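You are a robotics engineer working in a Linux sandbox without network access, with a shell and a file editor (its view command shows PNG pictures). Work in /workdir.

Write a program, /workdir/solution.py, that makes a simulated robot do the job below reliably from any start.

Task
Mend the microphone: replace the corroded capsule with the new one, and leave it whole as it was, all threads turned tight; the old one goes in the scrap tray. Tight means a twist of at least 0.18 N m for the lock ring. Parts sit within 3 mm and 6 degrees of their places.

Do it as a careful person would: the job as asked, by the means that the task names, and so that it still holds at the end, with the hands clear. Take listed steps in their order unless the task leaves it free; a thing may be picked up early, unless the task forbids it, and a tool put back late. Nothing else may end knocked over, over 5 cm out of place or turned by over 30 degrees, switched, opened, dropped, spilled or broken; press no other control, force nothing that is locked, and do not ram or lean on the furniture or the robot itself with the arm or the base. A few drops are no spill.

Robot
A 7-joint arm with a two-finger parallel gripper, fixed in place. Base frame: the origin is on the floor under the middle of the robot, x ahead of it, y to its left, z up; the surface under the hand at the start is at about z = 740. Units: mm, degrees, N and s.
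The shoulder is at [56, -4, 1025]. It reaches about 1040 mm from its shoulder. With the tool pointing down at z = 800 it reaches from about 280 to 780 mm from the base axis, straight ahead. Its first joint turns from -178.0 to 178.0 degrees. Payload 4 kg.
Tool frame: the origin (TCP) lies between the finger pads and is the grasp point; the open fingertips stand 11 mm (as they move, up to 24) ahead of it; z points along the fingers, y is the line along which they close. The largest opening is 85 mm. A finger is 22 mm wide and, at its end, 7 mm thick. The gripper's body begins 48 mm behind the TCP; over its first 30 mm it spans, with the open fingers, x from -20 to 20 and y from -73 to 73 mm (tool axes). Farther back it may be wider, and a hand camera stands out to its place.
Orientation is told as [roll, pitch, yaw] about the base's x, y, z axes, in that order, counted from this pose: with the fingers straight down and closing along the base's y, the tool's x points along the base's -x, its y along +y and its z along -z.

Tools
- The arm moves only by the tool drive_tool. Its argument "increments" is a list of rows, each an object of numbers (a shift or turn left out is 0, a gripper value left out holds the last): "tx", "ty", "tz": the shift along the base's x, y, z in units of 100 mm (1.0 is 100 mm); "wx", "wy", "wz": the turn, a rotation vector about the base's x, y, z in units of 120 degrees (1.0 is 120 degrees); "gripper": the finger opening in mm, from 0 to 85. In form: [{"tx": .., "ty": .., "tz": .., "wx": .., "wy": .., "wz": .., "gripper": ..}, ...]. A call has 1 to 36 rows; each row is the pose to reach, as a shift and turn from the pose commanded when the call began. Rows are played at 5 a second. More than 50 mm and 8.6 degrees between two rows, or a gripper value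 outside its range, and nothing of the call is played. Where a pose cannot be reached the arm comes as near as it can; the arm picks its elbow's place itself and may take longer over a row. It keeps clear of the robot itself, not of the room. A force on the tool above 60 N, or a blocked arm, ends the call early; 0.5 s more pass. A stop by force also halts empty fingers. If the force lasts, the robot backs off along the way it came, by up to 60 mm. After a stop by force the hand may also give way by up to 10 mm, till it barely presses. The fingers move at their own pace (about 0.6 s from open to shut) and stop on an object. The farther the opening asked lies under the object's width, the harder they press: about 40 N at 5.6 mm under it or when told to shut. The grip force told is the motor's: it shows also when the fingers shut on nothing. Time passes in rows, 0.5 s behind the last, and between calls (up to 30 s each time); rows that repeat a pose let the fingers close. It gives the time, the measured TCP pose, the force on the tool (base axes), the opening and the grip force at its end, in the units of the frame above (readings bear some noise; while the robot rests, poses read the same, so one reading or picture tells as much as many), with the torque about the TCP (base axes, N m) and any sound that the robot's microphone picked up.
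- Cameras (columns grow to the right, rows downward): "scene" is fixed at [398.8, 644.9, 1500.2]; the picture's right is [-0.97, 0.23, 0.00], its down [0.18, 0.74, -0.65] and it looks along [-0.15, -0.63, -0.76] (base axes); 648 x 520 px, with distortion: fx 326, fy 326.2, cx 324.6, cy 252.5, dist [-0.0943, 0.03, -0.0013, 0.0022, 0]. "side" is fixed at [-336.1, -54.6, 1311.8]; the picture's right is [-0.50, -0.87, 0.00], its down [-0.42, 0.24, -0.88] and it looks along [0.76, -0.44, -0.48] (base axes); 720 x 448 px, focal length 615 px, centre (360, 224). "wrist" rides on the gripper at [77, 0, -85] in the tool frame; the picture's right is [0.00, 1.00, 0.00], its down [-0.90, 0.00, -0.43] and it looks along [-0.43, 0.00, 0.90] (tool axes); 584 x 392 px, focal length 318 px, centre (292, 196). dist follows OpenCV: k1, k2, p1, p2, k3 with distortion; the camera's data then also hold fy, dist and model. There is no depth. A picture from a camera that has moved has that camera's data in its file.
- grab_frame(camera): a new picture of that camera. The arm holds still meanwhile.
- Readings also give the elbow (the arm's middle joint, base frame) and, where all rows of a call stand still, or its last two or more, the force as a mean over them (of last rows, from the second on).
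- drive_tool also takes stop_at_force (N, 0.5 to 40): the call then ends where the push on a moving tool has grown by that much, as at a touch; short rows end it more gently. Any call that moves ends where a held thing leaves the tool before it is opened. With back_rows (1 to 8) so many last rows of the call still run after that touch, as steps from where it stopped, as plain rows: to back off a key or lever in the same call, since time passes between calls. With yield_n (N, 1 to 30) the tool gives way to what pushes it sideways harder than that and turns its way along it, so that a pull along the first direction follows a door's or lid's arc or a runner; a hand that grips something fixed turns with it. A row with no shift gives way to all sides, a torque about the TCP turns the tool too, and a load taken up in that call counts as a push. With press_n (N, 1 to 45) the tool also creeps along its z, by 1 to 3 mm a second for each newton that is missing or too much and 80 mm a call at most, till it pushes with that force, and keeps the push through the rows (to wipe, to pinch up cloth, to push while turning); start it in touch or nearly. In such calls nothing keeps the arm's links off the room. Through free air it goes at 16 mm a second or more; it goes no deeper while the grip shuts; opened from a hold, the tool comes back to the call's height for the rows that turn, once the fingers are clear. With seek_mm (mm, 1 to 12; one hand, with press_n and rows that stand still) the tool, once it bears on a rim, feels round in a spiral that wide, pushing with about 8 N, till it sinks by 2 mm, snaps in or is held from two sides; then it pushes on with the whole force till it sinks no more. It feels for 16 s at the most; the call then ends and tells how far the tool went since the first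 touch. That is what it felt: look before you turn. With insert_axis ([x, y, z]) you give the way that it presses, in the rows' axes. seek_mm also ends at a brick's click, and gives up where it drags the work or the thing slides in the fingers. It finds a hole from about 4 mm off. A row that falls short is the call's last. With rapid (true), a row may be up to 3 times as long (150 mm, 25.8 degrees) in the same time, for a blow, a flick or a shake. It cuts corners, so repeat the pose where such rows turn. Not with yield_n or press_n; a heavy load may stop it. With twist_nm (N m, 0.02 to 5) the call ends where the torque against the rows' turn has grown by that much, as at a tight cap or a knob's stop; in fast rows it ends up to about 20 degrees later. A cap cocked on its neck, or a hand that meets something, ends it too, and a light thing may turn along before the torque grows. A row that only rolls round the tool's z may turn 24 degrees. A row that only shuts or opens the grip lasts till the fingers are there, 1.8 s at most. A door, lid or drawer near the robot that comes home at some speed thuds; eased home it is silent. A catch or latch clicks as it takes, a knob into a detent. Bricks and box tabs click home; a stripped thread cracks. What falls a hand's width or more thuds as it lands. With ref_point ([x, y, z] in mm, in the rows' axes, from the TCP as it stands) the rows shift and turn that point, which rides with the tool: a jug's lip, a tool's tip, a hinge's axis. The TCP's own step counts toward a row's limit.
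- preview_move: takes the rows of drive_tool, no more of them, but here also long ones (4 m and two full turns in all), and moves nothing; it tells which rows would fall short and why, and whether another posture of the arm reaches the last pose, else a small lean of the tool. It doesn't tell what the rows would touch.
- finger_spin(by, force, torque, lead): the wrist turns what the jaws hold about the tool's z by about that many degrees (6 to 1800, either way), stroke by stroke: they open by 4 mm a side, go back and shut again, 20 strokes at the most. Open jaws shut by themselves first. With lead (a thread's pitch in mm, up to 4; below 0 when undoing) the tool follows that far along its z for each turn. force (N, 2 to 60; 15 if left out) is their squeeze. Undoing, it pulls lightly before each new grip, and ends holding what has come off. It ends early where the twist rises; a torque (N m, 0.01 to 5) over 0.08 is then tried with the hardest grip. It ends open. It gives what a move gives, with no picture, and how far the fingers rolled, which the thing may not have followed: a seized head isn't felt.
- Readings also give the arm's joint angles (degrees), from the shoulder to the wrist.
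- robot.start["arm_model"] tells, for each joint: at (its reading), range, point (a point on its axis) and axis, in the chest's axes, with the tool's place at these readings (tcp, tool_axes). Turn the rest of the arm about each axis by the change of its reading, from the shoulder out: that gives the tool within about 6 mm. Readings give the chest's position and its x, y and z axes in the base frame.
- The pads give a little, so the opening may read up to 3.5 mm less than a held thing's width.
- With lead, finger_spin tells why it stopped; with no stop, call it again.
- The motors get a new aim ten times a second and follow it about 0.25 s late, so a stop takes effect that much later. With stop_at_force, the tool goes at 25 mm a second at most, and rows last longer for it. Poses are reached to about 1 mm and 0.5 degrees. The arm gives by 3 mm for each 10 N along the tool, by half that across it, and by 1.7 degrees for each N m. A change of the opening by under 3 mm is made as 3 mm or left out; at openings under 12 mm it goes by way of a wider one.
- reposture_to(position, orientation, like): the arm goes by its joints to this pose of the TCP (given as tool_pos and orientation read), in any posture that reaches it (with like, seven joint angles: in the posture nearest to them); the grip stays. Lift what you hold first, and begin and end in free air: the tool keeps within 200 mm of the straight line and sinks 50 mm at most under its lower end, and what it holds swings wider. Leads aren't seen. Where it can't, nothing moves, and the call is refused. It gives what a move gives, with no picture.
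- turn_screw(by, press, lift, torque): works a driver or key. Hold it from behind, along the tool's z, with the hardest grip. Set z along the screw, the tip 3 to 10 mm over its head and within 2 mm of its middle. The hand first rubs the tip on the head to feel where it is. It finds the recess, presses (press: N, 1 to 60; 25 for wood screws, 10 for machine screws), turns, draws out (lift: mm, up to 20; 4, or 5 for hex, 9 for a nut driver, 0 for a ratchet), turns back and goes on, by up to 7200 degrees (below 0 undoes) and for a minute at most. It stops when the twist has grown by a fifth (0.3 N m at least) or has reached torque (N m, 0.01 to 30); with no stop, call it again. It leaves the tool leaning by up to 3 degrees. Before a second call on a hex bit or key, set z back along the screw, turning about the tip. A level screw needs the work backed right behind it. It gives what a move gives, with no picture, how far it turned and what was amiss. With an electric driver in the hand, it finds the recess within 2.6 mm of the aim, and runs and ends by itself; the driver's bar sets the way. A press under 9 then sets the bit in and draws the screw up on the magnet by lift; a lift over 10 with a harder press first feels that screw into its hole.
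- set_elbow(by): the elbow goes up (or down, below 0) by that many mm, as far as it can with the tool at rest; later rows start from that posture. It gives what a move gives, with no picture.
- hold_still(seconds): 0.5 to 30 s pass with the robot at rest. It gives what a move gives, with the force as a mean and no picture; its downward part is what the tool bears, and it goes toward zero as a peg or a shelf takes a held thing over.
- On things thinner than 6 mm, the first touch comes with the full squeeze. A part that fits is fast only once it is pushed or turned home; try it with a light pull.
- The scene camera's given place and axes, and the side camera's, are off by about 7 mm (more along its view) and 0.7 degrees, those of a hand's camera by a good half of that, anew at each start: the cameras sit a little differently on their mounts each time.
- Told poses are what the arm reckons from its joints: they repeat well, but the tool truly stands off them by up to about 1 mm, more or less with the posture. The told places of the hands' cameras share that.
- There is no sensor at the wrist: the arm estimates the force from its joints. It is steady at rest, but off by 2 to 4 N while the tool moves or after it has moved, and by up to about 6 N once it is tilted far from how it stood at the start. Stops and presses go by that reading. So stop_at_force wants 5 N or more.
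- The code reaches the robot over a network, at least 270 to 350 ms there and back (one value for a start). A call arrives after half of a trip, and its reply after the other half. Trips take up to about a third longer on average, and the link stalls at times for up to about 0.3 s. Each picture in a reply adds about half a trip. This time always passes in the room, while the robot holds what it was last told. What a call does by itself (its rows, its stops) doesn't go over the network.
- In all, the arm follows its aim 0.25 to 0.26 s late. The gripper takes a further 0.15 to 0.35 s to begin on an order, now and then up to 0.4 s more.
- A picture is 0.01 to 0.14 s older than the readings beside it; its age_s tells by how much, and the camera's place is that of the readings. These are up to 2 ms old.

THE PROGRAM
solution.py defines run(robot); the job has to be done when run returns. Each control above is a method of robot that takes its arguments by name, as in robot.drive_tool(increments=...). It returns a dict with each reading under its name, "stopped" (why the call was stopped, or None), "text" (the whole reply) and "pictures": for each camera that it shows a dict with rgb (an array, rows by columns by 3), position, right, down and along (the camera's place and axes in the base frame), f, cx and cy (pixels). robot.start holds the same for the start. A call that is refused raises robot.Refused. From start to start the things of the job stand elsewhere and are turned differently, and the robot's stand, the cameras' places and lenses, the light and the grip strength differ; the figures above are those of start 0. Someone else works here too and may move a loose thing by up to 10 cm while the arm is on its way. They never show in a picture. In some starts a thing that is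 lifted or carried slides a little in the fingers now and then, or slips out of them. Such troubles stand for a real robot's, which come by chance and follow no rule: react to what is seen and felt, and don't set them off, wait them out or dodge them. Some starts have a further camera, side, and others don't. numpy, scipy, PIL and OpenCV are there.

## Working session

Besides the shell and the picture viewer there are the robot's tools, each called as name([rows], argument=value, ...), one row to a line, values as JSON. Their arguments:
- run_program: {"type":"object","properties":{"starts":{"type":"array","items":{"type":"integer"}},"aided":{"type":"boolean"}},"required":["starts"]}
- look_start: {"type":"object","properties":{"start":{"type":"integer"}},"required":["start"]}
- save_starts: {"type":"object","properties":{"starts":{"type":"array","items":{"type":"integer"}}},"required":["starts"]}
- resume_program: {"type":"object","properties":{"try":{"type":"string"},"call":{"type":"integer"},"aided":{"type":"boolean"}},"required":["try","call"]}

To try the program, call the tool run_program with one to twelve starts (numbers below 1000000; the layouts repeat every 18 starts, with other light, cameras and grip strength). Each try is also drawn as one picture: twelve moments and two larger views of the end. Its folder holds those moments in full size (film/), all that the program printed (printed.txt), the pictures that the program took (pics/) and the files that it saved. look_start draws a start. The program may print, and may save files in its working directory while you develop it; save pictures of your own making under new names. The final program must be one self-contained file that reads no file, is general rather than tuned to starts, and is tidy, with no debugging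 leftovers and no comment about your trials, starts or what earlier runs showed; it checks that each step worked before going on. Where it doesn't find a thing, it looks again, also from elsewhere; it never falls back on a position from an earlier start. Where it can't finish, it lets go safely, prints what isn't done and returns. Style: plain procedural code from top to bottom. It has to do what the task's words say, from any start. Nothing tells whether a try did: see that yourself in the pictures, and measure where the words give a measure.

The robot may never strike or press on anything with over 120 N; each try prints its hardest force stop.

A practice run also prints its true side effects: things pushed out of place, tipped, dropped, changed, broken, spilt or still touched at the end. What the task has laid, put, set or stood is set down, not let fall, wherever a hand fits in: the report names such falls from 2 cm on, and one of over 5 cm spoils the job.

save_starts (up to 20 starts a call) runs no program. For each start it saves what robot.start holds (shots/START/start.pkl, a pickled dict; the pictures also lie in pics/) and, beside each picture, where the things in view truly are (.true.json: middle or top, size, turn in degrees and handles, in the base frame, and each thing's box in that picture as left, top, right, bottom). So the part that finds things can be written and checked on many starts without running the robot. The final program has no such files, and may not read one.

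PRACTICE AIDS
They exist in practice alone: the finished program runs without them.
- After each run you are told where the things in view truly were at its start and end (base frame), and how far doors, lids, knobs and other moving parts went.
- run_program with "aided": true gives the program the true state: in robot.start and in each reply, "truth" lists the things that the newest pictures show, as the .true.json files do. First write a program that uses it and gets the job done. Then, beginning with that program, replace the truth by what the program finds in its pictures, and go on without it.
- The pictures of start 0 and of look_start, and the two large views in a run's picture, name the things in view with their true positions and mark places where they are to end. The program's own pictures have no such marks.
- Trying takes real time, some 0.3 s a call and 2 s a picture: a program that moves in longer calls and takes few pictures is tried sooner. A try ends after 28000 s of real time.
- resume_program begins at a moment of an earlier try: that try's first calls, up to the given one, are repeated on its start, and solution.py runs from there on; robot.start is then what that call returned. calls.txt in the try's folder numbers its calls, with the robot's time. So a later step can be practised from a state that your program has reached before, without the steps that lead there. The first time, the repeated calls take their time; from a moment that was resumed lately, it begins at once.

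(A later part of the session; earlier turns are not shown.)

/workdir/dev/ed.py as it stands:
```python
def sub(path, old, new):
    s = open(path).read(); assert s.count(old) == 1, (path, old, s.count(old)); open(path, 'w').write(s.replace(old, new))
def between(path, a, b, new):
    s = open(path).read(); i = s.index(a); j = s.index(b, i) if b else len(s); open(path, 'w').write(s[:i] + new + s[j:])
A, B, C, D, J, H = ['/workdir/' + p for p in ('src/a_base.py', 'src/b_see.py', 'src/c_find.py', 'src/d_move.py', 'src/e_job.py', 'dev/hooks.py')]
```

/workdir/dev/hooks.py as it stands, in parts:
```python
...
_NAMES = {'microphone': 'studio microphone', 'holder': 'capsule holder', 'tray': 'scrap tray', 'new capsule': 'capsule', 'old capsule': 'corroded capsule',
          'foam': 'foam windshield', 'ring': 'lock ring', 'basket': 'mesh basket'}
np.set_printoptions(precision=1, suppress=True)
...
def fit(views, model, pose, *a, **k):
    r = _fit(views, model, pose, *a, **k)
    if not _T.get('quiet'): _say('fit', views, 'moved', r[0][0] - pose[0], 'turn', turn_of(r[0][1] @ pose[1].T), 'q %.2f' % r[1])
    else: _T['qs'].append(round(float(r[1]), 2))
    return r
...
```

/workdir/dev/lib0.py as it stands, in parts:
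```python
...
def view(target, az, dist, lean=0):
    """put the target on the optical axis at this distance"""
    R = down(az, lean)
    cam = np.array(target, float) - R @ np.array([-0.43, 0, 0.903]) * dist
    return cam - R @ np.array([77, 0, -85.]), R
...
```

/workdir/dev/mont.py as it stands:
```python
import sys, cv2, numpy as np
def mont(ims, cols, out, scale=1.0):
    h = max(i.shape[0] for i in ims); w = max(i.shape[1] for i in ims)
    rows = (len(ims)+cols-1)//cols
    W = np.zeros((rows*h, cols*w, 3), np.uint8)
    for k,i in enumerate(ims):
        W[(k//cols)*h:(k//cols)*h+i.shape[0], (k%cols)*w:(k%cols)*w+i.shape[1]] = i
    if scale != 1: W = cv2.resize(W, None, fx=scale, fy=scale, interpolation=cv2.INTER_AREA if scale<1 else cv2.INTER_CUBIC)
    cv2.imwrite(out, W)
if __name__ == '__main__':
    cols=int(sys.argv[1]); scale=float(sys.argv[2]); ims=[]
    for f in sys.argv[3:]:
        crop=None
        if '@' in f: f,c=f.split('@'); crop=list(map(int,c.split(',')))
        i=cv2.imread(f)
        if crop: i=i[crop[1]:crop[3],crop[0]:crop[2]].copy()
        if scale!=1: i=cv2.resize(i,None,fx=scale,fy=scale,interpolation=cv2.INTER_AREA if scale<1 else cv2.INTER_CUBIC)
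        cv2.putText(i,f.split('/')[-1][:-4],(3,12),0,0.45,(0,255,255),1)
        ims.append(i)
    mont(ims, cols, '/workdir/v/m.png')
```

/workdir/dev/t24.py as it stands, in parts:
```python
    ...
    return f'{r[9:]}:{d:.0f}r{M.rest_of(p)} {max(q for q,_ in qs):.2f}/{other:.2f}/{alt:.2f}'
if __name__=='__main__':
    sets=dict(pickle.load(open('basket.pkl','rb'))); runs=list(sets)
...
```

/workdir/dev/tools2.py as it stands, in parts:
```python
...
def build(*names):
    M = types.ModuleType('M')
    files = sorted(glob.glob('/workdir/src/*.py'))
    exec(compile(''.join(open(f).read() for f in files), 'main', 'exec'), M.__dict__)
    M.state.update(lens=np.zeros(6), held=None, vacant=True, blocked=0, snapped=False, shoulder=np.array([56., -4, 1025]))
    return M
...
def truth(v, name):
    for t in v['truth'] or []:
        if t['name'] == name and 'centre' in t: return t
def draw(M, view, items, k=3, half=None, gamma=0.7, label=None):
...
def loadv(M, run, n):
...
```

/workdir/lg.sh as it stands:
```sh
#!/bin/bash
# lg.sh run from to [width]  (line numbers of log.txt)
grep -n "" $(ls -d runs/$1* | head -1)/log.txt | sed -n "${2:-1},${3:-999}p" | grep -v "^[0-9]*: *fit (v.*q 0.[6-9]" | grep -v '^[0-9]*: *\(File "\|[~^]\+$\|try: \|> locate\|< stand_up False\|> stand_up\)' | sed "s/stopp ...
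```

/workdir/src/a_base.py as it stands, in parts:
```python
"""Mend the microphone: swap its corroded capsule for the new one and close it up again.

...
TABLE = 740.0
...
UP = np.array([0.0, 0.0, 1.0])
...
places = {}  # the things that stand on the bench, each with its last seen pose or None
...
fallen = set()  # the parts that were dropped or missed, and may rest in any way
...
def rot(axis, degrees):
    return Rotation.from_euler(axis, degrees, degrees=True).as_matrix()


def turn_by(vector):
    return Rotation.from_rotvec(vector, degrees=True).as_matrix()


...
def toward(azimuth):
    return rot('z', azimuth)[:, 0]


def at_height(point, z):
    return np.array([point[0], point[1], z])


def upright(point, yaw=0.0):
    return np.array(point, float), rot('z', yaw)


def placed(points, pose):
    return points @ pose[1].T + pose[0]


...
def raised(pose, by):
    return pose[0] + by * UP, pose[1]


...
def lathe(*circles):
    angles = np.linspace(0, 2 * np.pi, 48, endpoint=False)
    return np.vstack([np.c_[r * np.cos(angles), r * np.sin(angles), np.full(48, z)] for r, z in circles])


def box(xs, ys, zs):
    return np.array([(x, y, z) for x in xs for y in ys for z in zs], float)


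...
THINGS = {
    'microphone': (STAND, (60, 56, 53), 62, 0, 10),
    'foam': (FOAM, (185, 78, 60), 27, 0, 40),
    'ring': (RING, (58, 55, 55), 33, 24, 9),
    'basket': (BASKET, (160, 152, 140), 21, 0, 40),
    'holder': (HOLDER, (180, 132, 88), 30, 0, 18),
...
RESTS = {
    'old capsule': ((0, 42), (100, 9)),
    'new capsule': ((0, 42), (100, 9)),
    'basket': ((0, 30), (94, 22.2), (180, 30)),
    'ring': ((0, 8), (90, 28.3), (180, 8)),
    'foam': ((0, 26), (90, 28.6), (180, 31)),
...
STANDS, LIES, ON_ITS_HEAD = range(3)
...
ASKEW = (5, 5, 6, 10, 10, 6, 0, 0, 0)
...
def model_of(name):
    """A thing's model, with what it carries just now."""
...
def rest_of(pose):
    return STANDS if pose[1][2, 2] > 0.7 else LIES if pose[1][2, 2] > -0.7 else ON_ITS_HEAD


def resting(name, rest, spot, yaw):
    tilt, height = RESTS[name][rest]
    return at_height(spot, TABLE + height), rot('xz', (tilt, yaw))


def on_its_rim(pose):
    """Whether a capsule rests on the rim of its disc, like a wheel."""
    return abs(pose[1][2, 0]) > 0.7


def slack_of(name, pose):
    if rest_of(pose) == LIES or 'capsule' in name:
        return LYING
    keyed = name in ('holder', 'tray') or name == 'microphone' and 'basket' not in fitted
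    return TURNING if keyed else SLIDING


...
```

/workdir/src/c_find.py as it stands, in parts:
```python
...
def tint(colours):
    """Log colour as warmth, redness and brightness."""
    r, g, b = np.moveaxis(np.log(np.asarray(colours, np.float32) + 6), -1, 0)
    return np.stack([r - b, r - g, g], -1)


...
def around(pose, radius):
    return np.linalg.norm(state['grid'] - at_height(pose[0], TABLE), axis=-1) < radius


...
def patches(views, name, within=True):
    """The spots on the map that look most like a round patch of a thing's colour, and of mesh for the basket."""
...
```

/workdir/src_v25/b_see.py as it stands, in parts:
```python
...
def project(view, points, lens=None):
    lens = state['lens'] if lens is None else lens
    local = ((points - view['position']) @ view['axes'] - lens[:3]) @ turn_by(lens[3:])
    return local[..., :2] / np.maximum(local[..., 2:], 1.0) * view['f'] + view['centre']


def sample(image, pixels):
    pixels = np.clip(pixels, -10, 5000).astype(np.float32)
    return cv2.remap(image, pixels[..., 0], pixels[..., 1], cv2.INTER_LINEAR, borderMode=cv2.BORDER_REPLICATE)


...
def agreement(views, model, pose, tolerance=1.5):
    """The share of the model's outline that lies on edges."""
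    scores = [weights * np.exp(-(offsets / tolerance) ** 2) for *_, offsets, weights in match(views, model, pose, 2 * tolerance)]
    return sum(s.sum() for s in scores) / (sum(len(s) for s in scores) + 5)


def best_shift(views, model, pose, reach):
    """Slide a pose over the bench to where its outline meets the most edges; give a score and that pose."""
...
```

```bash
cd /workdir && for s in 12 13; do echo "== $s"; n=$(grep -n "DROP ring" runs/027_start$s/log.txt | cut -d: -f1); ./lg.sh 027_start$s $((n)) $((n+40)) 190 | grep -v "fit (v"; done
```

```text
== 12
111: !! DROP ring row 4 [56.4, -511.9, 944.8] None None
112: !! SLID ring #118 in tool [-0.1 -0.6 18.1] -> [-2.2 -0.6 187.8] T [54.0, -511.0, 757.0] y90.0 t19 tool <[56.4 -511.9 944.8] yaw 10.0 tilt 0.2> gap 0.00
113: #118 {} t 370.90 [56.4, -511.9, 944.8] F [0.0, -0.1, -0.5] Mz 0.06 gap 0.00 34.40 the held thing left the tool
114: #119 hold_still {'seconds': 1} t 372.80 [56.4, -511.9, 944.8] F [0.0, -0.1, -0.5] Mz 0.07 gap 0.00 34.70 
115: > find_lost #119 t373
119: < locate (v34) <[124.6 -526. 740. ] yaw 0.0 tilt 0.0> T [125.0, -526.0, 783.0] y177.0 t0
120: < descend -0.20
121: < close_on False hold <[0. 0. 15.9] yaw -83.0 tilt 0.1> world <[124.6 -525.4 869.9] yaw -0.1 tilt 0.2> gap 80.80 0.00
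122: > survey #130 t396
128: < find_lost None ['microphone', 'holder', 'tray', 'new capsule', 'foam', 'ring'] ['old capsule', 'basket']
129: > take_off ring #136 t407
132: search ring <[52.4 -510.9 753.3] yaw 0.1 tilt 5.5> [0.62, 0.48, 0.38, 0.34, 0.3] T [54.0, -511.0, 757.0] y90.0 t19
134: < locate (v38, v39) <[52.4 -510.9 753.3] yaw 0.1 tilt 5.5> T [54.0, -511.0, 757.0] y90.0 t19
135: < best_of (8.00, <[50.5 -510.9 769.2] yaw 179.1 tilt 7.0>)
138: < take_off False
139: > take_off ring #143 t424
142: search ring <[52.8 -511. 754. ] yaw -2.1 tilt 6.0> [0.63, 0.47, 0.38, 0.35, 0.3] T [54.0, -511.0, 757.0] y90.0 t19
144: < locate (v41, v42) <[52.7 -511. 754. ] yaw -2.1 tilt 6.0> T [54.0, -511.0, 757.0] y90.0 t19
145: < best_of (8.00, <[50.8 -511. 769.9] yaw 179.2 tilt 7.0>)
148: < take_off False
149: > take_off ring #151 t443
== 13
109: !! DROP ring row 5 [426.2, -283.6, 945.1] None None
110: !! SLID ring #119 in tool [1.3 0.4 15.7] -> [67.8 -21.3 190.1] T [357.0, -267.0, 755.0] y-88.0 t166 tool <[426.2 -283.6 945.1] yaw 148.8 tilt 0.1> gap 0.00
111: #119 {} t 373.60 [426.2, -283.6, 945.1] F [0.3, 0.7, -0.1] Mz -0.17 gap 0.00 32.20 the held thing left the tool
112: #120 hold_still {'seconds': 1} t 375.40 [426.2, -283.6, 945.1] F [0.3, 1.0, -0.1] Mz -0.17 gap 0.00 31.40 
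113: > find_lost #120 t375
117: < locate (v30) <[437.7 -288.2 740. ] yaw 0.0 tilt 0.0> T [438.0, -289.0, 783.0] y-142.0 t0
118: < descend -0.10
119: < close_on False hold <[0.1 0. 15.9] yaw -37.3 tilt 0.0> world <[437.9 -288.2 870.1] yaw -0.2 tilt 0.1> gap 81.90 0.00
120: > survey #134 t412
126: < find_lost None ['microphone', 'holder', 'tray', 'new capsule', 'foam', 'ring'] ['old capsule', 'basket']
127: > take_off ring #140 t422
130: search ring None [0.35, 0.33, 0.33, 0.31, 0.31] T [357.0, -267.0, 755.0] y-88.0 t166
132: search ring <[356.6 -266.9 753. ] yaw -0.9 tilt 3.7> [0.7, 0.7, 0.6, 0.6, 0.51] T [357.0, -267.0, 755.0] y-88.0 t166
133: search ring <[358.4 -267.8 748. ] yaw 0.0 tilt 0.0> [0.57, 0.53, 0.52, 0.49, 0.29] T [357.0, -267.0, 755.0] y-88.0 t166
135: < locate (v36, v37) <[358.6 -267.8 748. ] yaw 0.0 tilt 0.0> T [357.0, -267.0, 755.0] y-88.0 t166
136: Traceback (most recent call last):
138: attempt(take_off, name)
141: if step(name):
147: return name not in fallen or stand_up(name)
```

```bash
cd /workdir && for s in 36; do echo "== $s"; grep -n "DROP\|SLID\|MOVED\|finger_spin\|search ring\|set_down" runs/027_start$s/log.txt | cut -c1-210 | sed 's/  */ /g'; done; s=14; echo == $s;  n=$(grep -n "DROP old" runs/027_start$s/log.txt | cut -d: -f1); ./lg.sh 027_start$s $((n)) $((n+26)) 190 | grep -v "fit (v"; s=34; echo == $s;  n=$(grep -n "DROP old" runs/027_start$s/log.txt | cut -d: -f1); ./lg.sh 027_start$s $((n)) $((n+40)) 190 | grep -v "fit (v"
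```

```text
== 36
21: > set_down <[ 142.8 -517.9 749. ] yaw -100.0 tilt 80.0> #36 t82
76: > set_down <[ 162.8 -497.9 766. ] yaw -10.0 tilt 0.0> #80 t182
90: #95 finger_spin {'by': -1800, 'force': 30, 'lead': -1} t 288.70 [226.0, -388.6, 838.9] F [2.0, 0.9, 0.1] Mz -0.07 gap 70.70 0.00 ['fingers rolled: -880.0'] 
91: #96 finger_spin {'by': -1800, 'force': 30, 'lead': -1} t 308.40 [226.5, -388.4, 844.9] F [0.5, 1.6, 0.6] Mz -0.05 gap 56.80 61.80 ['fingers rolled: -180.0'] it has come off its thread and is still held
95: > set_down <[ 82.8 -397.9 748. ] yaw -20.0 tilt 0.0> #98 t314
96: !! DROP ring row 1 [169.2, -392.8, 945.3] None None
97: !! SLID ring #100 in tool [-0.6 -0.5 16.7] -> [-46.6 -47.1 197.5] T [104.0, -408.0, 748.0] y54.0 t180 tool <[ 169.2 -392.8 945.3] yaw 58.2 tilt 0.2> gap 0.00
117: search ring None [0.36, 0.35, 0.34, 0.33, 0.33] T [104.0, -408.0, 748.0] y54.0 t180
119: search ring <[ 103. -408.9 748. ] yaw 0.0 tilt 0.0> [0.82, 0.64, 0.51, 0.51, 0.49] T [104.0, -408.0, 748.0] y54.0 t180
120: search ring <[ 102.6 -408.9 748. ] yaw 0.0 tilt 0.0> [0.73, 0.71, 0.67, 0.64, 0.35] T [104.0, -408.0, 748.0] y54.0 t180
133: !! DROP basket row 3 [224.8, -389.1, 911.6] None None
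134: !! SLID basket #137 in tool [ 0.2 -0.9 16.1] -> [-0.8 -1.4 61.6] T [226.0, -388.0, 850.0] y-165.0 t0 tool <[ 224.8 -389.1 911.6] yaw -67.3 tilt 0.2> gap 0.00
155: > set_down <[ 362.8 -397.9 770. ] yaw 10.0 tilt 0.0> #156 t440
174: !! MOVED old capsule #177 [ 363. -536. 766.] -> T [393.0, -536.0, 754.0] y-90.0 t100 tool <[ 359.9 -536.3 836.4] yaw -90.1 tilt 12.0>
199: !! SLID new capsule #196 in tool [-1.9 -1. 19.2] -> [ 0.3 -0.2 19.1] T [225.0, -388.0, 857.0] y13.0 t0 tool <[ 224.7 -388.3 876.1] yaw 12.4 tilt 0.3> gap 12.00
239: search ring <[ 102.6 -409. 748. ] yaw 0.0 tilt 0.0> [0.72, 0.7, 0.67, 0.65, 0.26] T [104.0, -408.0, 748.0] y54.0 t180
260: #250 finger_spin {'by': 900, 'force': 20, 'lead': 1, 'torque': 0.25} t 710.10 [225.4, -387.6, 840.4] F [1.8, 0.5, -0.8] Mz 0.02 gap 71.50 0.10 ['fingers rolled: 900.0'] 
261: #251 finger_spin {'by': 900, 'force': 20, 'lead': 1, 'torque': 0.25} t 769.90 [225.0, -388.2, 841.4] F [1.2, 1.2, 1.2] Mz -0.04 gap 71.50 0.10 ['fingers rolled: 750.0'] 
262: #252 finger_spin {'by': 900, 'force': 20, 'lead': 1, 'torque': 0.25} t 829.40 [225.1, -389.0, 841.8] F [2.0, 0.5, 2.0] Mz 0.05 gap 71.50 0.00 ['fingers rolled: 720.0'] 
263: #253 finger_spin {'by': 900, 'force': 20, 'lead': 1, 'torque': 0.25} t 889.20 [226.5, -387.7, 842.2] F [2.6, 0.9, 1.3] Mz -0.07 gap 71.50 0.10 ['fingers rolled: 720.0'] 
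264: #254 finger_spin {'by': 900, 'force': 20, 'lead': 1, 'torque': 0.25} t 961.70 [226.3, -388.2, 844.8] F [0.5, 0.8, 1.6] Mz -0.04 gap 71.50 0.10 ['fingers rolled: 900.0'] 
== 14
153: !! DROP old capsule row 1 [174.0, -571.9, 906.4] None None
154: !! SLID old capsule #151 in tool [-0.9 0.6 17.8] -> [-54.5 -91.8 156.7] T [255.0, -642.0, 750.0] y-124.0 t100 tool <[174. -571.9 906.4] yaw -161.6 tilt 0.1> gap 0.00
155: #151 {s10} t 424.90 [174.0, -571.9, 906.4] F [0.6, -1.3, 0.7] Mz 0.12 gap 0.00 35.00 the held thing left the tool
156: #152 hold_still {'seconds': 1} t 426.70 [174.0, -571.9, 906.4] F [0.7, -1.3, 0.6] Mz 0.12 gap 0.00 34.80 
157: > find_lost #152 t427
161: < locate (v30) <[174.2 -570.6 740. ] yaw 17.6 tilt 0.0> T [175.0, -570.0, 783.0] y-162.0 t0
162: < descend -0.30
163: < close_on False hold <[0.1 0. 9.9] yaw 180.0 tilt 0.1> world <[174.1 -571. 899.8] yaw 17.6 tilt 0.2> gap 36.00 0.00
164: > survey #163 t449
172: < find_lost None ['microphone', 'holder', 'tray', 'new capsule', 'foam', 'ring', 'basket', 'old capsule'] []
173: > scrap old capsule #169 t460
174: > in_tray #169 t460
177: < locate (v34) <[323.9 -585.9 740. ] yaw 0.0 tilt 0.0> T [325.0, -585.0, 751.0] y180.0 t0
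178: < in_tray 1656.25 T [255.0, -642.0, 750.0] y-124.0 t100
179: < scrap True
== 34
192: !! DROP old capsule row 3 [172.5, -476.0, 944.8] None None
193: !! SLID old capsule #205 in tool [-0.5 -0.4 17.8] -> [117.1 -45.1 190. ] T [298.0, -468.0, 755.0] y17.0 t79 tool <[172.5 -476. 944.8] yaw -17.7 tilt 0.2> gap 0.00
194: #205 {} t 578.20 [172.5, -476.0, 944.8] F [-0.2, -1.3, -0.6] Mz 0.09 gap 0.00 37.60 the held thing left the tool
195: #206 hold_still {'seconds': 1} t 580.00 [172.5, -476.0, 944.9] F [-0.1, -1.3, -0.5] Mz 0.06 gap 0.00 37.80 
196: > find_lost #206 t580
200: < locate (v50) <[143.5 -445.7 740. ] yaw 5.7 tilt 0.0> T [143.0, -445.0, 783.0] y176.0 t0
201: < descend -0.30
202: < close_on False hold <[-0.1 0. 9.9] yaw 180.0 tilt 0.1> world <[143. -445.8 900.8] yaw -174.5 tilt 0.3> gap 36.00 0.20
203: > survey #217 t602
211: < find_lost None ['microphone', 'holder', 'tray', 'new capsule', 'foam', 'ring', 'basket', 'old capsule'] []
212: > scrap old capsule #223 t614
213: > in_tray #223 t614
216: < locate (v54) <[275.1 -585.7 740. ] yaw 179.9 tilt 0.0> T [275.0, -585.0, 751.0] y180.0 t0
217: < in_tray 31.25 T [298.0, -468.0, 755.0] y17.0 t79
219: search old capsule None [0.22, 0.21, 0.21, 0.21, 0.2] T [298.0, -468.0, 755.0] y17.0 t79
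221: search old capsule <[261.4 -412.9 749. ] yaw -24.3 tilt 80.0> [0.59, 0.59, 0.59, 0.57, 0.57] T [298.0, -468.0, 755.0] y17.0 t79
222: search old capsule <[269. -410.5 749. ] yaw 78.7 tilt 78.7> [0.48, 0.48, 0.46, 0.46, 0.45] T [298.0, -468.0, 755.0] y17.0 t79
224: search old capsule None [0.5, 0.47, 0.47, 0.45, 0.45] T [298.0, -468.0, 755.0] y17.0 t79
225: > survey 1.00 .. #235 t644
```

```bash
cd /workdir/dev && cat > t29.py <<'E'
from tools2 import *
M=build()
ims=[]
v=loadv(M,'027_start14',34); ims.append(draw(M,v,[(M.TRAY,M.places['tray'])],1.5,220,gamma=1))
im=v['image']; t=M.places['tray']; px=M.project(v,M.placed(M.box((-30,0,30),(-20,20),(4,)),t)); print(M.tint(M.sample(im,px[None])[0]).round(2), M.sample(im,px[None])[0].round())
for n in (55,56):
    v=loadv(M,'027_start34',n); ims.append(draw(M,v,[(M.CAPSULE,M.upright([298,-468,755]))],3,220,gamma=1))
import re
log=open('/workdir/runs/027_start36/log.txt').read()
print(re.findall(r'< locate \(v\d+, v\d+\) <\[ 102',log))
mont(ims,3,'/workdir/v/m.png')
E
python t29.py
```

```text
[[0.89 0.21 5.31]
 [0.6  0.11 5.46]
 [0.99 0.22 5.29]
 [0.58 0.09 5.47]
 [0.95 0.23 5.26]
 [0.68 0.14 5.43]] [[242. 196.  96.]
 [255. 229. 137.]
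 [241. 192.  86.]
 [255. 233. 140.]
 [235. 186.  87.]
 [254. 221. 126.]]
['< locate (v33, v34) <[ 102', '< locate (v53, v54) <[ 102']
```

View /workdir/v/m.png

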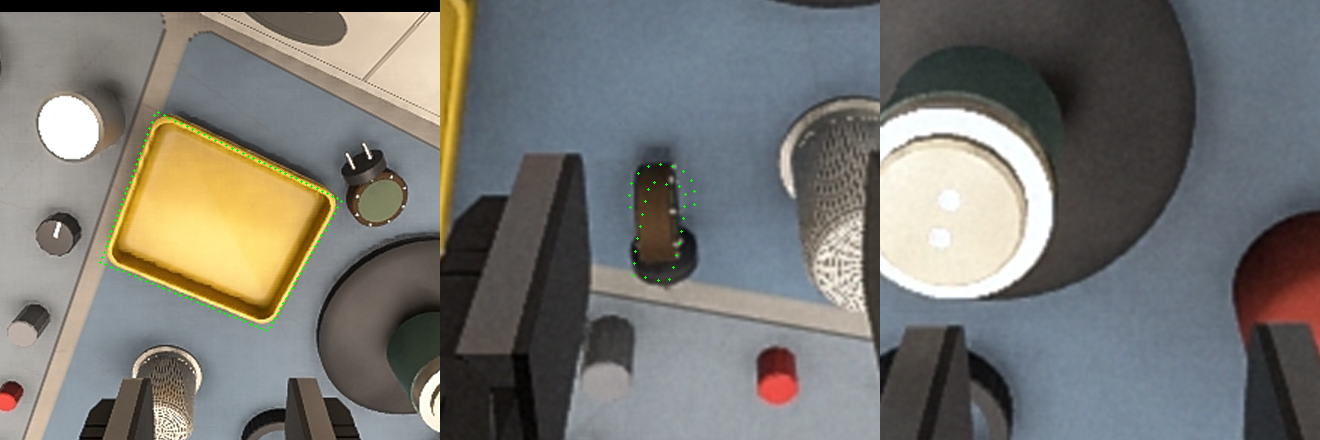

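```bash
cd /workdir/dev && cat > t29.py <<'E'
from tools2 import *
M=build()
ims=[]
for run,ns in (('027_start12',(39,40)),('027_start13',(36,37)),('027_start36',(33,34))):
  for n in ns:
    v=loadv(M,run,n); ims.append(draw(M,v,[(M.RING,M.places['ring'])],2.5,200,gamma=0.6,label=f'{run} {n}'))
mont(ims,3,'/workdir/v/m.png')
E
python t29.py; cd ..; grep -n "DROP\|SLID\|MOVED\|above 60\|force on" runs/027_start35/log.txt | cut -c1-210 | sed 's/  */ /g'
```

```text
22: #42 drive_tool {'stop_at_force': 7} t 99.90 [74.4, -617.0, 765.1] F [-0.8, 1.5, 1.6] Mz -0.07 gap 32.90 44.20 [] stopped in row 7: the force on the tool changed by as much as was asked; the commanded p
37: !! DROP new capsule row 1 [36.9, -722.0, 823.8] None None
38: !! SLID new capsule #60 in tool [-0.4 0.1 24.9] -> [11.6 -6.1 79. ] T [-14.0, -725.0, 762.0] y-88.0 t133 tool <[ 36.9 -722. 823.8] yaw 9.9 tilt 47.7> gap 0.00
57: !! MOVED holder #85 [ 20. -725. 749.] -> T [26.0, -724.0, 749.0] y-176.0 t0 tool <[ -19.8 -725.6 767.5] yaw -160.2 tilt 19.9>
62: #90 drive_tool {'stop_at_force': 7} t 215.30 [67.0, -617.8, 768.7] F [0.4, -0.2, 2.5] Mz -0.11 gap 34.30 43.40 [] stopped in row 6: the force on the tool changed by as much as was asked; the commanded 
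63: #91 drive_tool {'stop_at_force': 7} t 217.10 [67.0, -617.4, 768.7] F [0.1, 0.1, 2.6] Mz -0.10 gap 34.30 43.00 [] stopped in row 5: the force on the tool changed by as much as was asked; the commanded p
79: !! SLID new capsule #107 in tool [-0.2 0.8 25.6] -> [-61.8 52.2 72.8] T [96.0, -670.0, 751.0] y101.0 t99 tool <[ 66.8 -620.5 843.4] yaw 6.1 tilt 54.8> gap 0.00
102: !! SLID new capsule #134 in tool [-10. -0.5 15.4] -> [63.3 38.8 93.6] T [17.0, -644.0, 751.0] y-68.0 t94 tool <[ 86.4 -670.5 844.6] yaw -169.1 tilt 0.2> gap 0.00
125: #166 drive_tool {'stop_at_force': 7} t 389.40 [75.2, -616.8, 766.2] F [-0.5, 0.1, 2.0] Mz -0.08 gap 33.20 43.80 [] stopped in row 7: the force on the tool changed by as much as was asked; the commande
157: #190 drive_tool {'stop_at_force': 7} t 450.90 [17.6, -711.2, 792.1] F [-0.1, -0.3, 3.5] Mz -0.10 gap 32.90 44.00 [] stopped in row 7: the force on the tool changed by as much as was asked; the commanded
179: !! DROP foam row 3 [216.1, -597.8, 912.4] None None
180: !! SLID foam #210 in tool [ 0.3 -0.3 2.8] -> [-0.9 -0. 50.4] T [216.0, -597.0, 862.0] y-169.0 t0 tool <[ 216.1 -597.8 912.4] yaw -75.1 tilt 0.1> gap 0.00
202: #232 drive_tool {'stop_at_force': 7} t 537.80 [134.4, -696.7, 771.8] F [-1.3, 0.4, 3.0] Mz 0.04 gap 58.10 38.70 [] stopped in row 6: the force on the tool changed by as much as was asked; the commande
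221: #252 drive_tool {'stop_at_force': 7} t 692.00 [74.9, -597.1, 766.1] F [0.0, 0.2, 2.7] Mz -0.04 gap 58.10 43.60 [] stopped in row 7: the force on the tool changed by as much as was asked; the commanded
222: #253 drive_tool {'stop_at_force': 7} t 693.70 [74.9, -596.7, 766.0] F [0.1, 0.8, 1.7] Mz -0.05 gap 58.10 44.40 [] stopped in row 4: the force on the tool changed by as much as was asked; the commanded
236: #265 drive_tool {'stop_at_force': 7} t 720.70 [114.5, -517.2, 785.9] F [0.0, -0.3, 0.8] Mz 0.10 gap 41.60 43.40 [] stopped in row 7: the force on the tool changed by as much as was asked; the commande
250: !! SLID old capsule #276 in tool [ 0.1 0.3 17.9] -> [ 0.8 -0.4 22.7] T [317.0, -727.0, 923.0] y-62.0 t16 tool <[ 314.4 -720.9 944.7] yaw -61.9 tilt 15.2> gap 11.90
251: !! DROP old capsule row 3 [324.5, -734.6, 945.0] None None
252: !! SLID old capsule #277 in tool [ 0.8 -0.4 22.7] -> [-245.2 -150.1 126.2] T [399.0, -500.0, 750.0] y-102.0 t100 tool <[ 324.5 -734.6 945. ] yaw -69.9 tilt 17.9> gap 0.00
303: #324 drive_tool {'stop_at_force': 7} t 865.40 [309.4, -735.9, 771.4] F [0.0, -0.5, 3.0] Mz 0.05 gap 23.10 43.80 [] stopped in row 7: the force on the tool changed by as much as was asked; the commanded 
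304: #325 drive_tool {'stop_at_force': 7} t 867.30 [308.9, -735.0, 771.3] F [0.4, -0.3, 2.1] Mz 0.08 gap 23.10 43.90 [] stopped in row 5: the force on the tool changed by as much as was asked; the commanded 
306: !! MOVED tray #326 [ 325. -735. 751.] -> T [325.0, -729.0, 751.0] y179.0 t0 tool <[ 308.9 -735. 771.5] yaw 0.6 tilt 11.9>
334: #351 drive_tool {'stop_at_force': 7} t 930.30 [213.3, -597.2, 869.0] F [0.8, -0.6, 3.2] Mz 0.14 gap 11.90 43.70 [] stopped in row 8: the force on the tool changed by as much as was asked; the commande
337: #353 drive_tool {'insert_axis': [0, 0, -1], 'press_n': 33} t 934.80 [213.1, -597.0, 860.2] F [-0.1, -1.5, 2.4] Mz 0.06 gap 11.90 43.80 ['heard: snap'] stopped in row 5: the force on the tool passed its 
358: !! DROP basket row 2 [114.3, -517.7, 885.3] None None
359: !! SLID basket #369 in tool [ 0.3 0.1 15.5] -> [ -2.1 0.1 115.3] T [114.0, -516.0, 770.0] y179.0 t0 tool <[ 114.3 -517.7 885.3] yaw -84.0 tilt 0.2> gap 0.00
378: !! MOVED basket #385 [ 114. -516. 770.] -> T [182.0, -491.0, 770.0] y179.0 t0 tool <[ 113.3 -516.3 831.3] yaw -84.0 tilt 0.2>
384: !! MOVED basket #387 [ 182. -491. 770.] -> T [187.0, -490.0, 770.0] y179.0 t0 tool <[ 113.3 -515.9 945.4] yaw 5.8 tilt 0.1>
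399: #406 drive_tool {'stop_at_force': 7} t 1050.60 [215.4, -596.4, 866.2] F [-0.4, -0.3, 2.5] Mz 0.12 gap 41.30 43.60 [] stopped in row 7: the force on the tool changed by as much as was asked; the commande
422: #425 drive_tool {'stop_at_force': 7} t 1090.50 [215.9, -596.7, 838.8] F [0.0, -1.2, 1.7] Mz 0.14 gap 58.10 43.80 [] stopped in row 6: the force on the tool changed by as much as was asked; the commanded
423: #426 drive_tool {'stop_at_force': 7} t 1092.20 [215.9, -596.7, 838.8] F [-0.1, -1.2, 1.7] Mz 0.15 gap 58.10 43.70 [] stopped in row 4: the force on the tool changed by as much as was asked; the commande
458: !! SLID foam #457 in tool [1. 0.2 1.3] -> [ 1.5 0.1 -1.3] T [216.0, -598.0, 903.0] y-150.0 t3 tool <[ 215.6 -596.6 901.7] yaw -68.9 tilt 0.1> gap 56.70
459: #457 drive_tool {'stop_at_force': 7} t 1244.40 [215.6, -596.6, 901.7] F [-0.7, -0.5, 1.3] Mz 0.03 gap 56.70 43.90 [] stopped in row 3: the force on the tool changed by as much as was asked; the commande
460: #459 drive_tool {'stop_at_force': 7} t 1248.50 [214.9, -595.6, 864.0] F [-1.1, 2.8, 0.6] Mz -0.04 gap 57.00 44.00 [] stopped in row 6: the force on the tool changed by as much as was asked; the commande
```

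View /workdir/v/m.png

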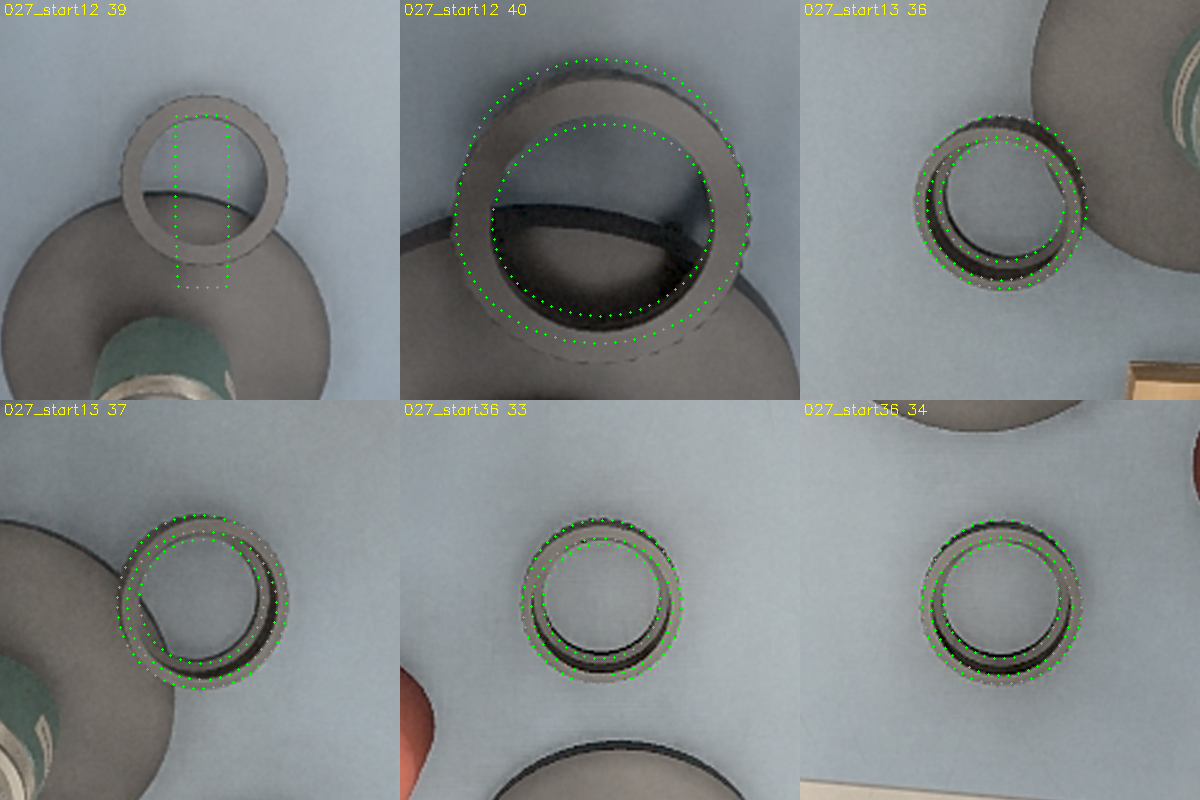

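```bash
cd /workdir/dev && cat > p3.py <<'E'
from ed import *
between(C, 'def resting_poses', 'def find_mat', '''def is_at(spot, name):
    return bool(places[name]) and np.hypot(*(spot - places[name][0])[:2]) < 20


def ways_to_rest(name, spot):
    """Groups of poses in which a thing may rest at a spot; a dropped part has more of them."""
    if name not in RESTS:
        return [[upright(spot, yaw) for yaw in range(0, 1 if name == 'microphone' else 180, 10)]]
    yaws = range(0, 360, 12)
    lying = [resting(name, LIES, spot, yaw) for yaw in yaws]
    if 'capsule' not in name:
        ends = [resting(name, rest, spot, 0) for rest in (STANDS, ON_ITS_HEAD)]
        leaning = [(point + 7 * UP, rot('xz', (16, yaw)) @ rotation) for point, rotation in ends for yaw in yaws[::3]]
        return [ends[:1], ends[1:], lying, leaning] if name in fallen else [ends[:1]]
    on_rim = [(at_height(spot, TABLE + 16.1), rot('zxz', (90, 79, yaw))) for yaw in yaws]
    standing = [resting(name, STANDS, spot, yaw) for yaw in yaws[:15]]
    if is_at(spot, 'microphone'):
        return [[raised(pose, 86) for pose in lying], [raised(pose, 77) for pose in standing]]
    return [lying] + [on_rim] * (name in fallen) + [standing] * is_at(spot, 'holder')


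def right_side_up(views, pose):
    """A ring's pose, turned over if more light comes through its narrow end that way."""
    def light(pose):
        return sum(sample(view['image'], project(view, placed(lathe((19.5, 4)), pose))[None]).sum() for view in views)

    return max(pose, (pose[0], pose[1] @ rot('x', 180)), key=light)


def search(views, name, spots):
    """The pose in which a thing rests near one of the spots, or None."""
    model, best, quality = model_of(name), None, 0.48
    if 'capsule' in name:
        spots = spots + [places[seat][0] for seat in ['holder'] + ['microphone'] * (not fitted) if places[seat]]
    for poses in [group for spot in spots for group in ways_to_rest(name, spot)]:
        guesses = [best_shift(views, model, pose, 7.5 if 'capsule' in name else 25) for pose in poses]
        for _, pose in sorted(guesses, key=lambda guess: -guess[0])[:3]:
            for slack, doubt in [(slack_of(name, pose), 0)] + [(ASKEW, 0.08)] * (name in fallen):
                pose, found = fit(views, model, pose, slack, (6, 4, 2.5))
                if found - doubt > quality:
                    best, quality = pose, found - doubt
    return right_side_up(views, best) if best and name == 'ring' else best


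''')
E
python p3.py; cat > t30.py <<'E'
from tools2 import *
import time
M=build()
N={'ring':'lock ring','old capsule':'corroded capsule','new capsule':'capsule','foam':'foam windshield','basket':'mesh basket'}
def t(run,ns,name,near=True):
    vs=[loadv(M,run,n) for n in ns]; M.fallen.add(name); T=truth(vs[0],N[name]) or truth(vs[1],N[name])
    t0=time.time()
    spots=M.patches(vs,name,M.around((np.array(T['centre']),),150)); p=M.search(vs,name,spots)
    print(run,ns,name,T['centre'],T['tilt'],'->',None if not p else (p[0].round(1), round(np.degrees(np.arccos(p[1][2,2]))), round(M.agreement(vs,M.model_of(name),p),2)), 'spots', [round(np.hypot(*(s-T['centre'])[:2])) for s in spots], round(time.time()-t0,1))
    return vs,p
if __name__=='__main__':
  t('027_start12',(38,39),'ring'); t('027_start12',(41,42),'ring'); t('027_start13',(34,35),'ring'); t('027_start13',(36,37),'ring'); t('027_start36',(31,32),'ring'); t('027_start36',(33,34),'ring');t('027_start36',(53,54),'ring')
  t('027_start19',(66,67),'old capsule'); t('027_start25',(39,40),'old capsule'); t('027_start37',(60,61),'old capsule'); t('027_start34',(55,56),'old capsule'); t('027_start34',(51,52,53),'old capsule')
E
python t30.py
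```

```text
027_start12 (38, 39) ring [54.0, -511.0, 757.0] 19 -> (array([  53.1, -511.1,  756.5]), 160, np.float64(0.45)) spots [8, 59, 80, 98, 59, 127, 123, 47] 5.5
027_start12 (41, 42) ring [54.0, -511.0, 757.0] 19 -> (array([  53.1, -511.3,  755. ]), 164, np.float64(0.42)) spots [5, 59, 103, 129, 61, 123, 76, 144] 5.3
027_start13 (34, 35) ring [357.0, -267.0, 755.0] 166 -> (array([ 356.4, -266.9,  755. ]), 164, np.float64(0.78)) spots [9, 71, 12, 40, 88, 123, 59, 91] 6.1
027_start13 (36, 37) ring [357.0, -267.0, 755.0] 166 -> (array([ 356.1, -267. ,  755. ]), 164, np.float64(0.65)) spots [4, 61, 43, 124, 74, 87, 145, 132] 5.8
027_start36 (31, 32) ring [104.0, -408.0, 748.0] 180 -> (array([ 103. , -408.9,  748. ]), 180, np.float64(0.82)) spots [3, 145, 149, 87, 125, 100, 122, 44] 5.8
027_start36 (33, 34) ring [104.0, -408.0, 748.0] 180 -> (array([ 102.6, -408.9,  748. ]), 180, np.float64(0.71)) spots [3, 95, 113, 146, 111] 3.3
027_start36 (53, 54) ring [104.0, -408.0, 748.0] 180 -> (array([ 102.5, -408.9,  748. ]), 180, np.float64(0.71)) spots [3, 96, 103, 149, 145, 112] 3.8Traceback (most recent call last):
  File "/workdir/dev/t30.py", line 13, in <module>
    t('027_start19',(66,67),'old capsule'); t('027_start25',(39,40),'old capsule'); t('027_start37',(60,61),'old capsule'); t('027_start34',(55,56),'old capsule'); t('027_start34',(51,52,53),'old capsule')
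    ~^^^^^^^^^^^^^^^^^^^^^^^^^^^^^^^^^^^^^
  File "/workdir/dev/t30.py", line 8, in t
    spots=M.patches(vs,name,M.around((np.array(T['centre']),),150)); p=M.search(vs,name,spots)
                                                                       ~~~~~~~~^^^^^^^^^^^^^^^
  File "main", line 460, in search
  File "main", line 444, in ways_to_rest
TypeError: can't multiply sequence by non-int of type 'numpy.bool'
```

```bash
cd /workdir/dev && cat > p4.py <<'E'
from ed import *
sub(C, "    return bool(places[name]) and np.hypot(*(spot - places[name][0])[:2]) < 20", "    return bool(places[name] and np.hypot(*(spot - places[name][0])[:2]) < 20)")
sub(C, "if best and name == 'ring' else best", "if name == 'ring' and best and settled(name, best) else best")
sub(A, '''def on_its_rim''', '''def settled(name, pose):
    """Whether a part stands level on one of its ends, with nothing under it."""
    rest, tilt = rest_of(pose), np.degrees(np.arccos(min(abs(pose[1][2, 2]), 1)))
    return rest != LIES and tilt < (9 if 'capsule' in name else 3) and abs(pose[0][2] - TABLE - RESTS[name][rest][1]) < 4


def on_its_rim''')
E
python p4.py; python t30.py | tail -12
```

```text
027_start12 (38, 39) ring [54.0, -511.0, 757.0] 19 -> (array([  53.1, -511.1,  756.5]), 20, np.float64(0.73)) spots [8, 59, 80, 98, 59, 127, 123, 47] 5.8
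027_start12 (41, 42) ring [54.0, -511.0, 757.0] 19 -> (array([  53.1, -511.3,  755. ]), 16, np.float64(0.6)) spots [5, 59, 103, 129, 61, 123, 76, 144] 5.8
027_start13 (34, 35) ring [357.0, -267.0, 755.0] 166 -> (array([ 356.4, -266.9,  755. ]), 164, np.float64(0.78)) spots [9, 71, 12, 40, 88, 123, 59, 91] 6.5
027_start13 (36, 37) ring [357.0, -267.0, 755.0] 166 -> (array([ 356.1, -267. ,  755. ]), 164, np.float64(0.65)) spots [4, 61, 43, 124, 74, 87, 145, 132] 6.4
027_start36 (31, 32) ring [104.0, -408.0, 748.0] 180 -> (array([ 103. , -408.9,  748. ]), 180, np.float64(0.82)) spots [3, 145, 149, 87, 125, 100, 122, 44] 6.6
027_start36 (33, 34) ring [104.0, -408.0, 748.0] 180 -> (array([ 102.6, -408.9,  748. ]), 180, np.float64(0.71)) spots [3, 95, 113, 146, 111] 3.6
027_start36 (53, 54) ring [104.0, -408.0, 748.0] 180 -> (array([ 102.5, -408.9,  748. ]), 180, np.float64(0.71)) spots [3, 96, 103, 149, 145, 112] 3.9
027_start19 (66, 67) old capsule [385.0, -310.0, 851.0] 0 -> (array([ 385.9, -310.4,  859. ]), 0, np.float64(0.73)) spots [94, 141, 16, 133, 78, 102, 77, 115] 2.6
027_start25 (39, 40) old capsule [516.0, -248.0, 850.0] 1 -> (array([ 457.6, -355.7,  782. ]), 1, np.float64(0.79)) spots [139, 119, 37, 130, 124, 141, 141, 140] 2.9
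027_start37 (60, 61) old capsule [386.0, -312.0, 848.0] 21 -> None spots [149, 39, 47, 109, 123, 136, 110, 40] 2.9
027_start34 (55, 56) old capsule [298.0, -468.0, 755.0] 79 -> (array([ -29.2, -575.7,  782. ]), 2, np.float64(0.78)) spots [147, 58, 108, 31, 136, 107, 56, 74] 2.5
027_start34 (51, 52, 53) old capsule [298.0, -468.0, 755.0] 79 -> (array([ -30.4, -575.7,  782. ]), 1, np.float64(0.8)) spots [145, 133, 128, 78, 134, 95, 86, 96] 3.8
```

```bash
cd /workdir/dev && cat > p5.py <<'E'
from ed import *
between(C, 'def is_at', 'def right_side_up', '''def is_at(spot, name, radius=20):
    return bool(places.get(name) and np.hypot(*(spot - places[name][0])[:2]) < radius)


def taken_by_another(name, spot):
    """Whether a different part is known to be there; what lies in the tray is not the new capsule."""
    others = [is_at(spot, other, 25) for other in RESTS if other != name and name in RESTS]
    return any(others) or name == 'new capsule' and is_at(spot, 'tray', 50)


def leaning(poses, tilt, rise):
    return [(point + rise * UP, turn_by(tilt * toward(azimuth)) @ rotation)
            for point, rotation in poses for azimuth in range(0, 360, 45)]


def ways_to_rest(name, spot):
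    """Groups of poses in which a thing may rest at a spot; a dropped part has more of them."""
    if name not in RESTS:
        return [[upright(spot, yaw) for yaw in range(0, 1 if name == 'microphone' else 180, 10)]]
    yaws = range(0, 360, 12)
    lying = [resting(name, LIES, spot, yaw) for yaw in yaws]
    if 'capsule' not in name:
        ends = [resting(name, rest, spot, 0) for rest in (STANDS, ON_ITS_HEAD)]
        return [ends[:1], ends[1:], lying, leaning(ends, 16, 7)] if name in fallen else [ends[:1]]
    standing = [resting(name, STANDS, spot, yaw) for yaw in yaws[:15]]
    if is_at(spot, 'microphone'):
        on_pins = [raised(pose, 77) for pose in standing]
        return [[raised(pose, 86) for pose in lying], on_pins, leaning(on_pins, 24, -3)]
    on_rim = [(at_height(spot, TABLE + 16.1), rot('zxz', (90, 79, yaw))) for yaw in yaws]
    return [lying] + [on_rim] * (name in fallen) + [standing] * is_at(spot, 'holder')


''')
sub(C, "if found - doubt > quality:", "if found - doubt > quality and not taken_by_another(name, pose[0]):")
E
python p5.py; cat > t31.py <<'E'
from t30 import *
for col,sp in (((85,90,68),None),((88,76,52),None)):
  M.THINGS['old capsule']=(M.CAPSULE,col,15,0,13); print(col)
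  t('027_start25',(39,40),'old capsule'); t('027_start37',(60,61),'old capsule'); t('027_start34',(55,56),'old capsule'); t('027_start34',(51,52,53),'old capsule');t('027_start14',(31,32,33),'old capsule')
E
python t31.py;  grep -n "search old" ../runs/02[35]*/log.txt ../runs/027_start35/log.txt | cut -c1-200
```

```text
(85, 90, 68)
027_start25 (39, 40) old capsule [516.0, -248.0, 850.0] 1 -> (array([ 516.6, -247.6,  859. ]), 0, np.float64(0.73)) spots [139, 119, 37, 130, 124, 141, 141, 140] 3.2
027_start37 (60, 61) old capsule [386.0, -312.0, 848.0] 21 -> (array([ 387.6, -314.5,  855.2]), 20, np.float64(0.69)) spots [149, 39, 47, 109, 123, 136, 110, 40] 3.1
027_start34 (55, 56) old capsule [298.0, -468.0, 755.0] 79 -> (array([ 429.8, -480.1,  749. ]), 100, np.float64(0.63)) spots [147, 58, 108, 31, 136, 107, 56, 74] 2.9
027_start34 (51, 52, 53) old capsule [298.0, -468.0, 755.0] 79 -> (array([ 344.2, -543.9,  756.6]), 63, np.float64(0.56)) spots [145, 133, 128, 78, 134, 95, 86, 96] 4.3
027_start14 (31, 32, 33) old capsule [255.0, -642.0, 750.0] 100 -> (array([ 246.5, -636.5,  749. ]), 99, np.float64(0.79)) spots [98, 11, 110, 129, 138, 65, 76, 71] 4.6
(88, 76, 52)
027_start25 (39, 40) old capsule [516.0, -248.0, 850.0] 1 -> (array([ 516.6, -247.6,  859. ]), 0, np.float64(0.73)) spots [123, 148, 140, 147, 49, 17, 29, 51] 3.7
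027_start37 (60, 61) old capsule [386.0, -312.0, 848.0] 21 -> (array([ 387.6, -314.5,  855.2]), 20, np.float64(0.69)) spots [25, 52, 126, 53, 146, 50, 53, 36] 3.4
027_start34 (55, 56) old capsule [298.0, -468.0, 755.0] 79 -> (array([ 289.5, -470.1,  756.1]), 79, np.float64(0.77)) spots [2, 57, 146, 105, 108, 138, 72, 134] 3.7
027_start34 (51, 52, 53) old capsule [298.0, -468.0, 755.0] 79 -> (array([ 289.8, -470.4,  756.1]), 79, np.float64(0.83)) spots [7, 132, 130, 84, 117, 108, 150, 132] 5.7
027_start14 (31, 32, 33) old capsule [255.0, -642.0, 750.0] 100 -> (array([ 246.4, -636.5,  749. ]), 99, np.float64(0.78)) spots [106, 78, 70, 4, 149, 104, 85, 96] 4.8
../runs/023_start16/log.txt:188:    search old capsule None [0.01, 0.01, 0.01, 0.01, 0.01] T [214.0, -660.0, 750.0] y78.0 t100
../runs/023_start16/log.txt:190:    search old capsule <[ 223.  -661.4  749. ] yaw 76.5 tilt 75.7> [0.83, 0.83, 0.7, 0.65, 0.64] T [214.0, -660.0, 750.0] y78.0 t100
../runs/023_start16/log.txt:191:    search old capsule <[ 222.6 -661.3  749. ] yaw 78.1 tilt 79.8> [0.79, 0.79, 0.66, 0.66, 0.58] T [214.0, -660.0, 750.0] y78.0 t100
../runs/023_start16/log.txt:202:    search old capsule <[ 222.5 -661.2  749. ] yaw 77.7 tilt 79.5> [0.77, 0.77, 0.68, 0.68, 0.59] T [214.0, -660.0, 750.0] y78.0 t100
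../runs/023_start17/log.txt:169:    search old capsule None [0.19, 0.18, 0.18, 0.18, 0.17] T [208.0, -728.0, 750.0] y36.0 t100
../runs/023_start17/log.txt:171:    search old capsule <[ 212.7 -733.8  749. ] yaw 35.7 tilt 73.5> [0.8, 0.8, 0.8, 0.71, 0.64] T [208.0, -728.0, 750.0] y36.0 t100
../runs/023_start17/log.txt:172:    search old capsule <[ 212.7 -734.3  749. ] yaw 36.4 tilt 79.2> [0.77, 0.77, 0.77, 0.66, 0.6] T [208.0, -728.0, 750.0] y36.0 t100
../runs/023_start17/log.txt:183:    search old capsule <[ 212.6 -734.2  749. ] yaw 36.6 tilt 79.9> [0.79, 0.78, 0.78, 0.65, 0.6] T [208.0, -728.0, 750.0] y36.0 t100
../runs/023_start4/log.txt:192:    search old capsule None [0.22, 0.17, 0.14, 0.14, 0.13] T [528.0, -366.0, 750.0] y89.0 t100
../runs/023_start4/log.txt:194:    search old capsule <[ 517.7 -366.7  749. ] yaw -89.4 tilt 78.8> [0.68, 0.67, 0.61, 0.57, 0.57] T [528.0, -366.0, 750.0] y89.0 t100
../runs/023_start4/log.txt:195:    search old capsule <[ 517.4 -366.4  749. ] yaw -90.2 tilt 79.3> [0.72, 0.72, 0.63, 0.59, 0.58] T [528.0, -366.0, 750.0] y89.0 t100
../runs/023_start4/log.txt:206:    search old capsule <[ 517.4 -366.3  749. ] yaw -90.1 tilt 79.4> [0.71, 0.71, 0.59, 0.56, 0.55] T [528.0, -366.0, 750.0] y89.0 t100
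../runs/027_start35/log.txt:272:    search old capsule None [0.0, 0.0, 0.0, 0.0, 0.0] T [399.0, -500.0, 750.0] y-102.0 t100
../runs/027_start35/log.txt:274:    search old capsule None [0.48, 0.46, 0.38, 0.37, 0.34] T [399.0, -500.0, 750.0] y-102.0 t100
../runs/027_start35/log.txt:283:      search old capsule None [0.56, 0.49, 0.41, 0.41, 0.41] T [399.0, -500.0, 750.0] y-102.0 t100
../runs/027_start35/log.txt:292:      search old capsule <[ 390.  -498.3  749. ] yaw -104.3 tilt 67.4> [0.7, 0.66, 0.64, 0.64, 0.64] T [399.0, -500.0, 750.0] y-102.0 t100
../runs/027_start35/log.txt:293:    search old capsule <[ 389.8 -498.2  749. ] yaw -103.0 tilt 79.6> [0.75, 0.75, 0.75, 0.75, 0.72] T [399.0, -500.0, 750.0] y-102.0 t100
```

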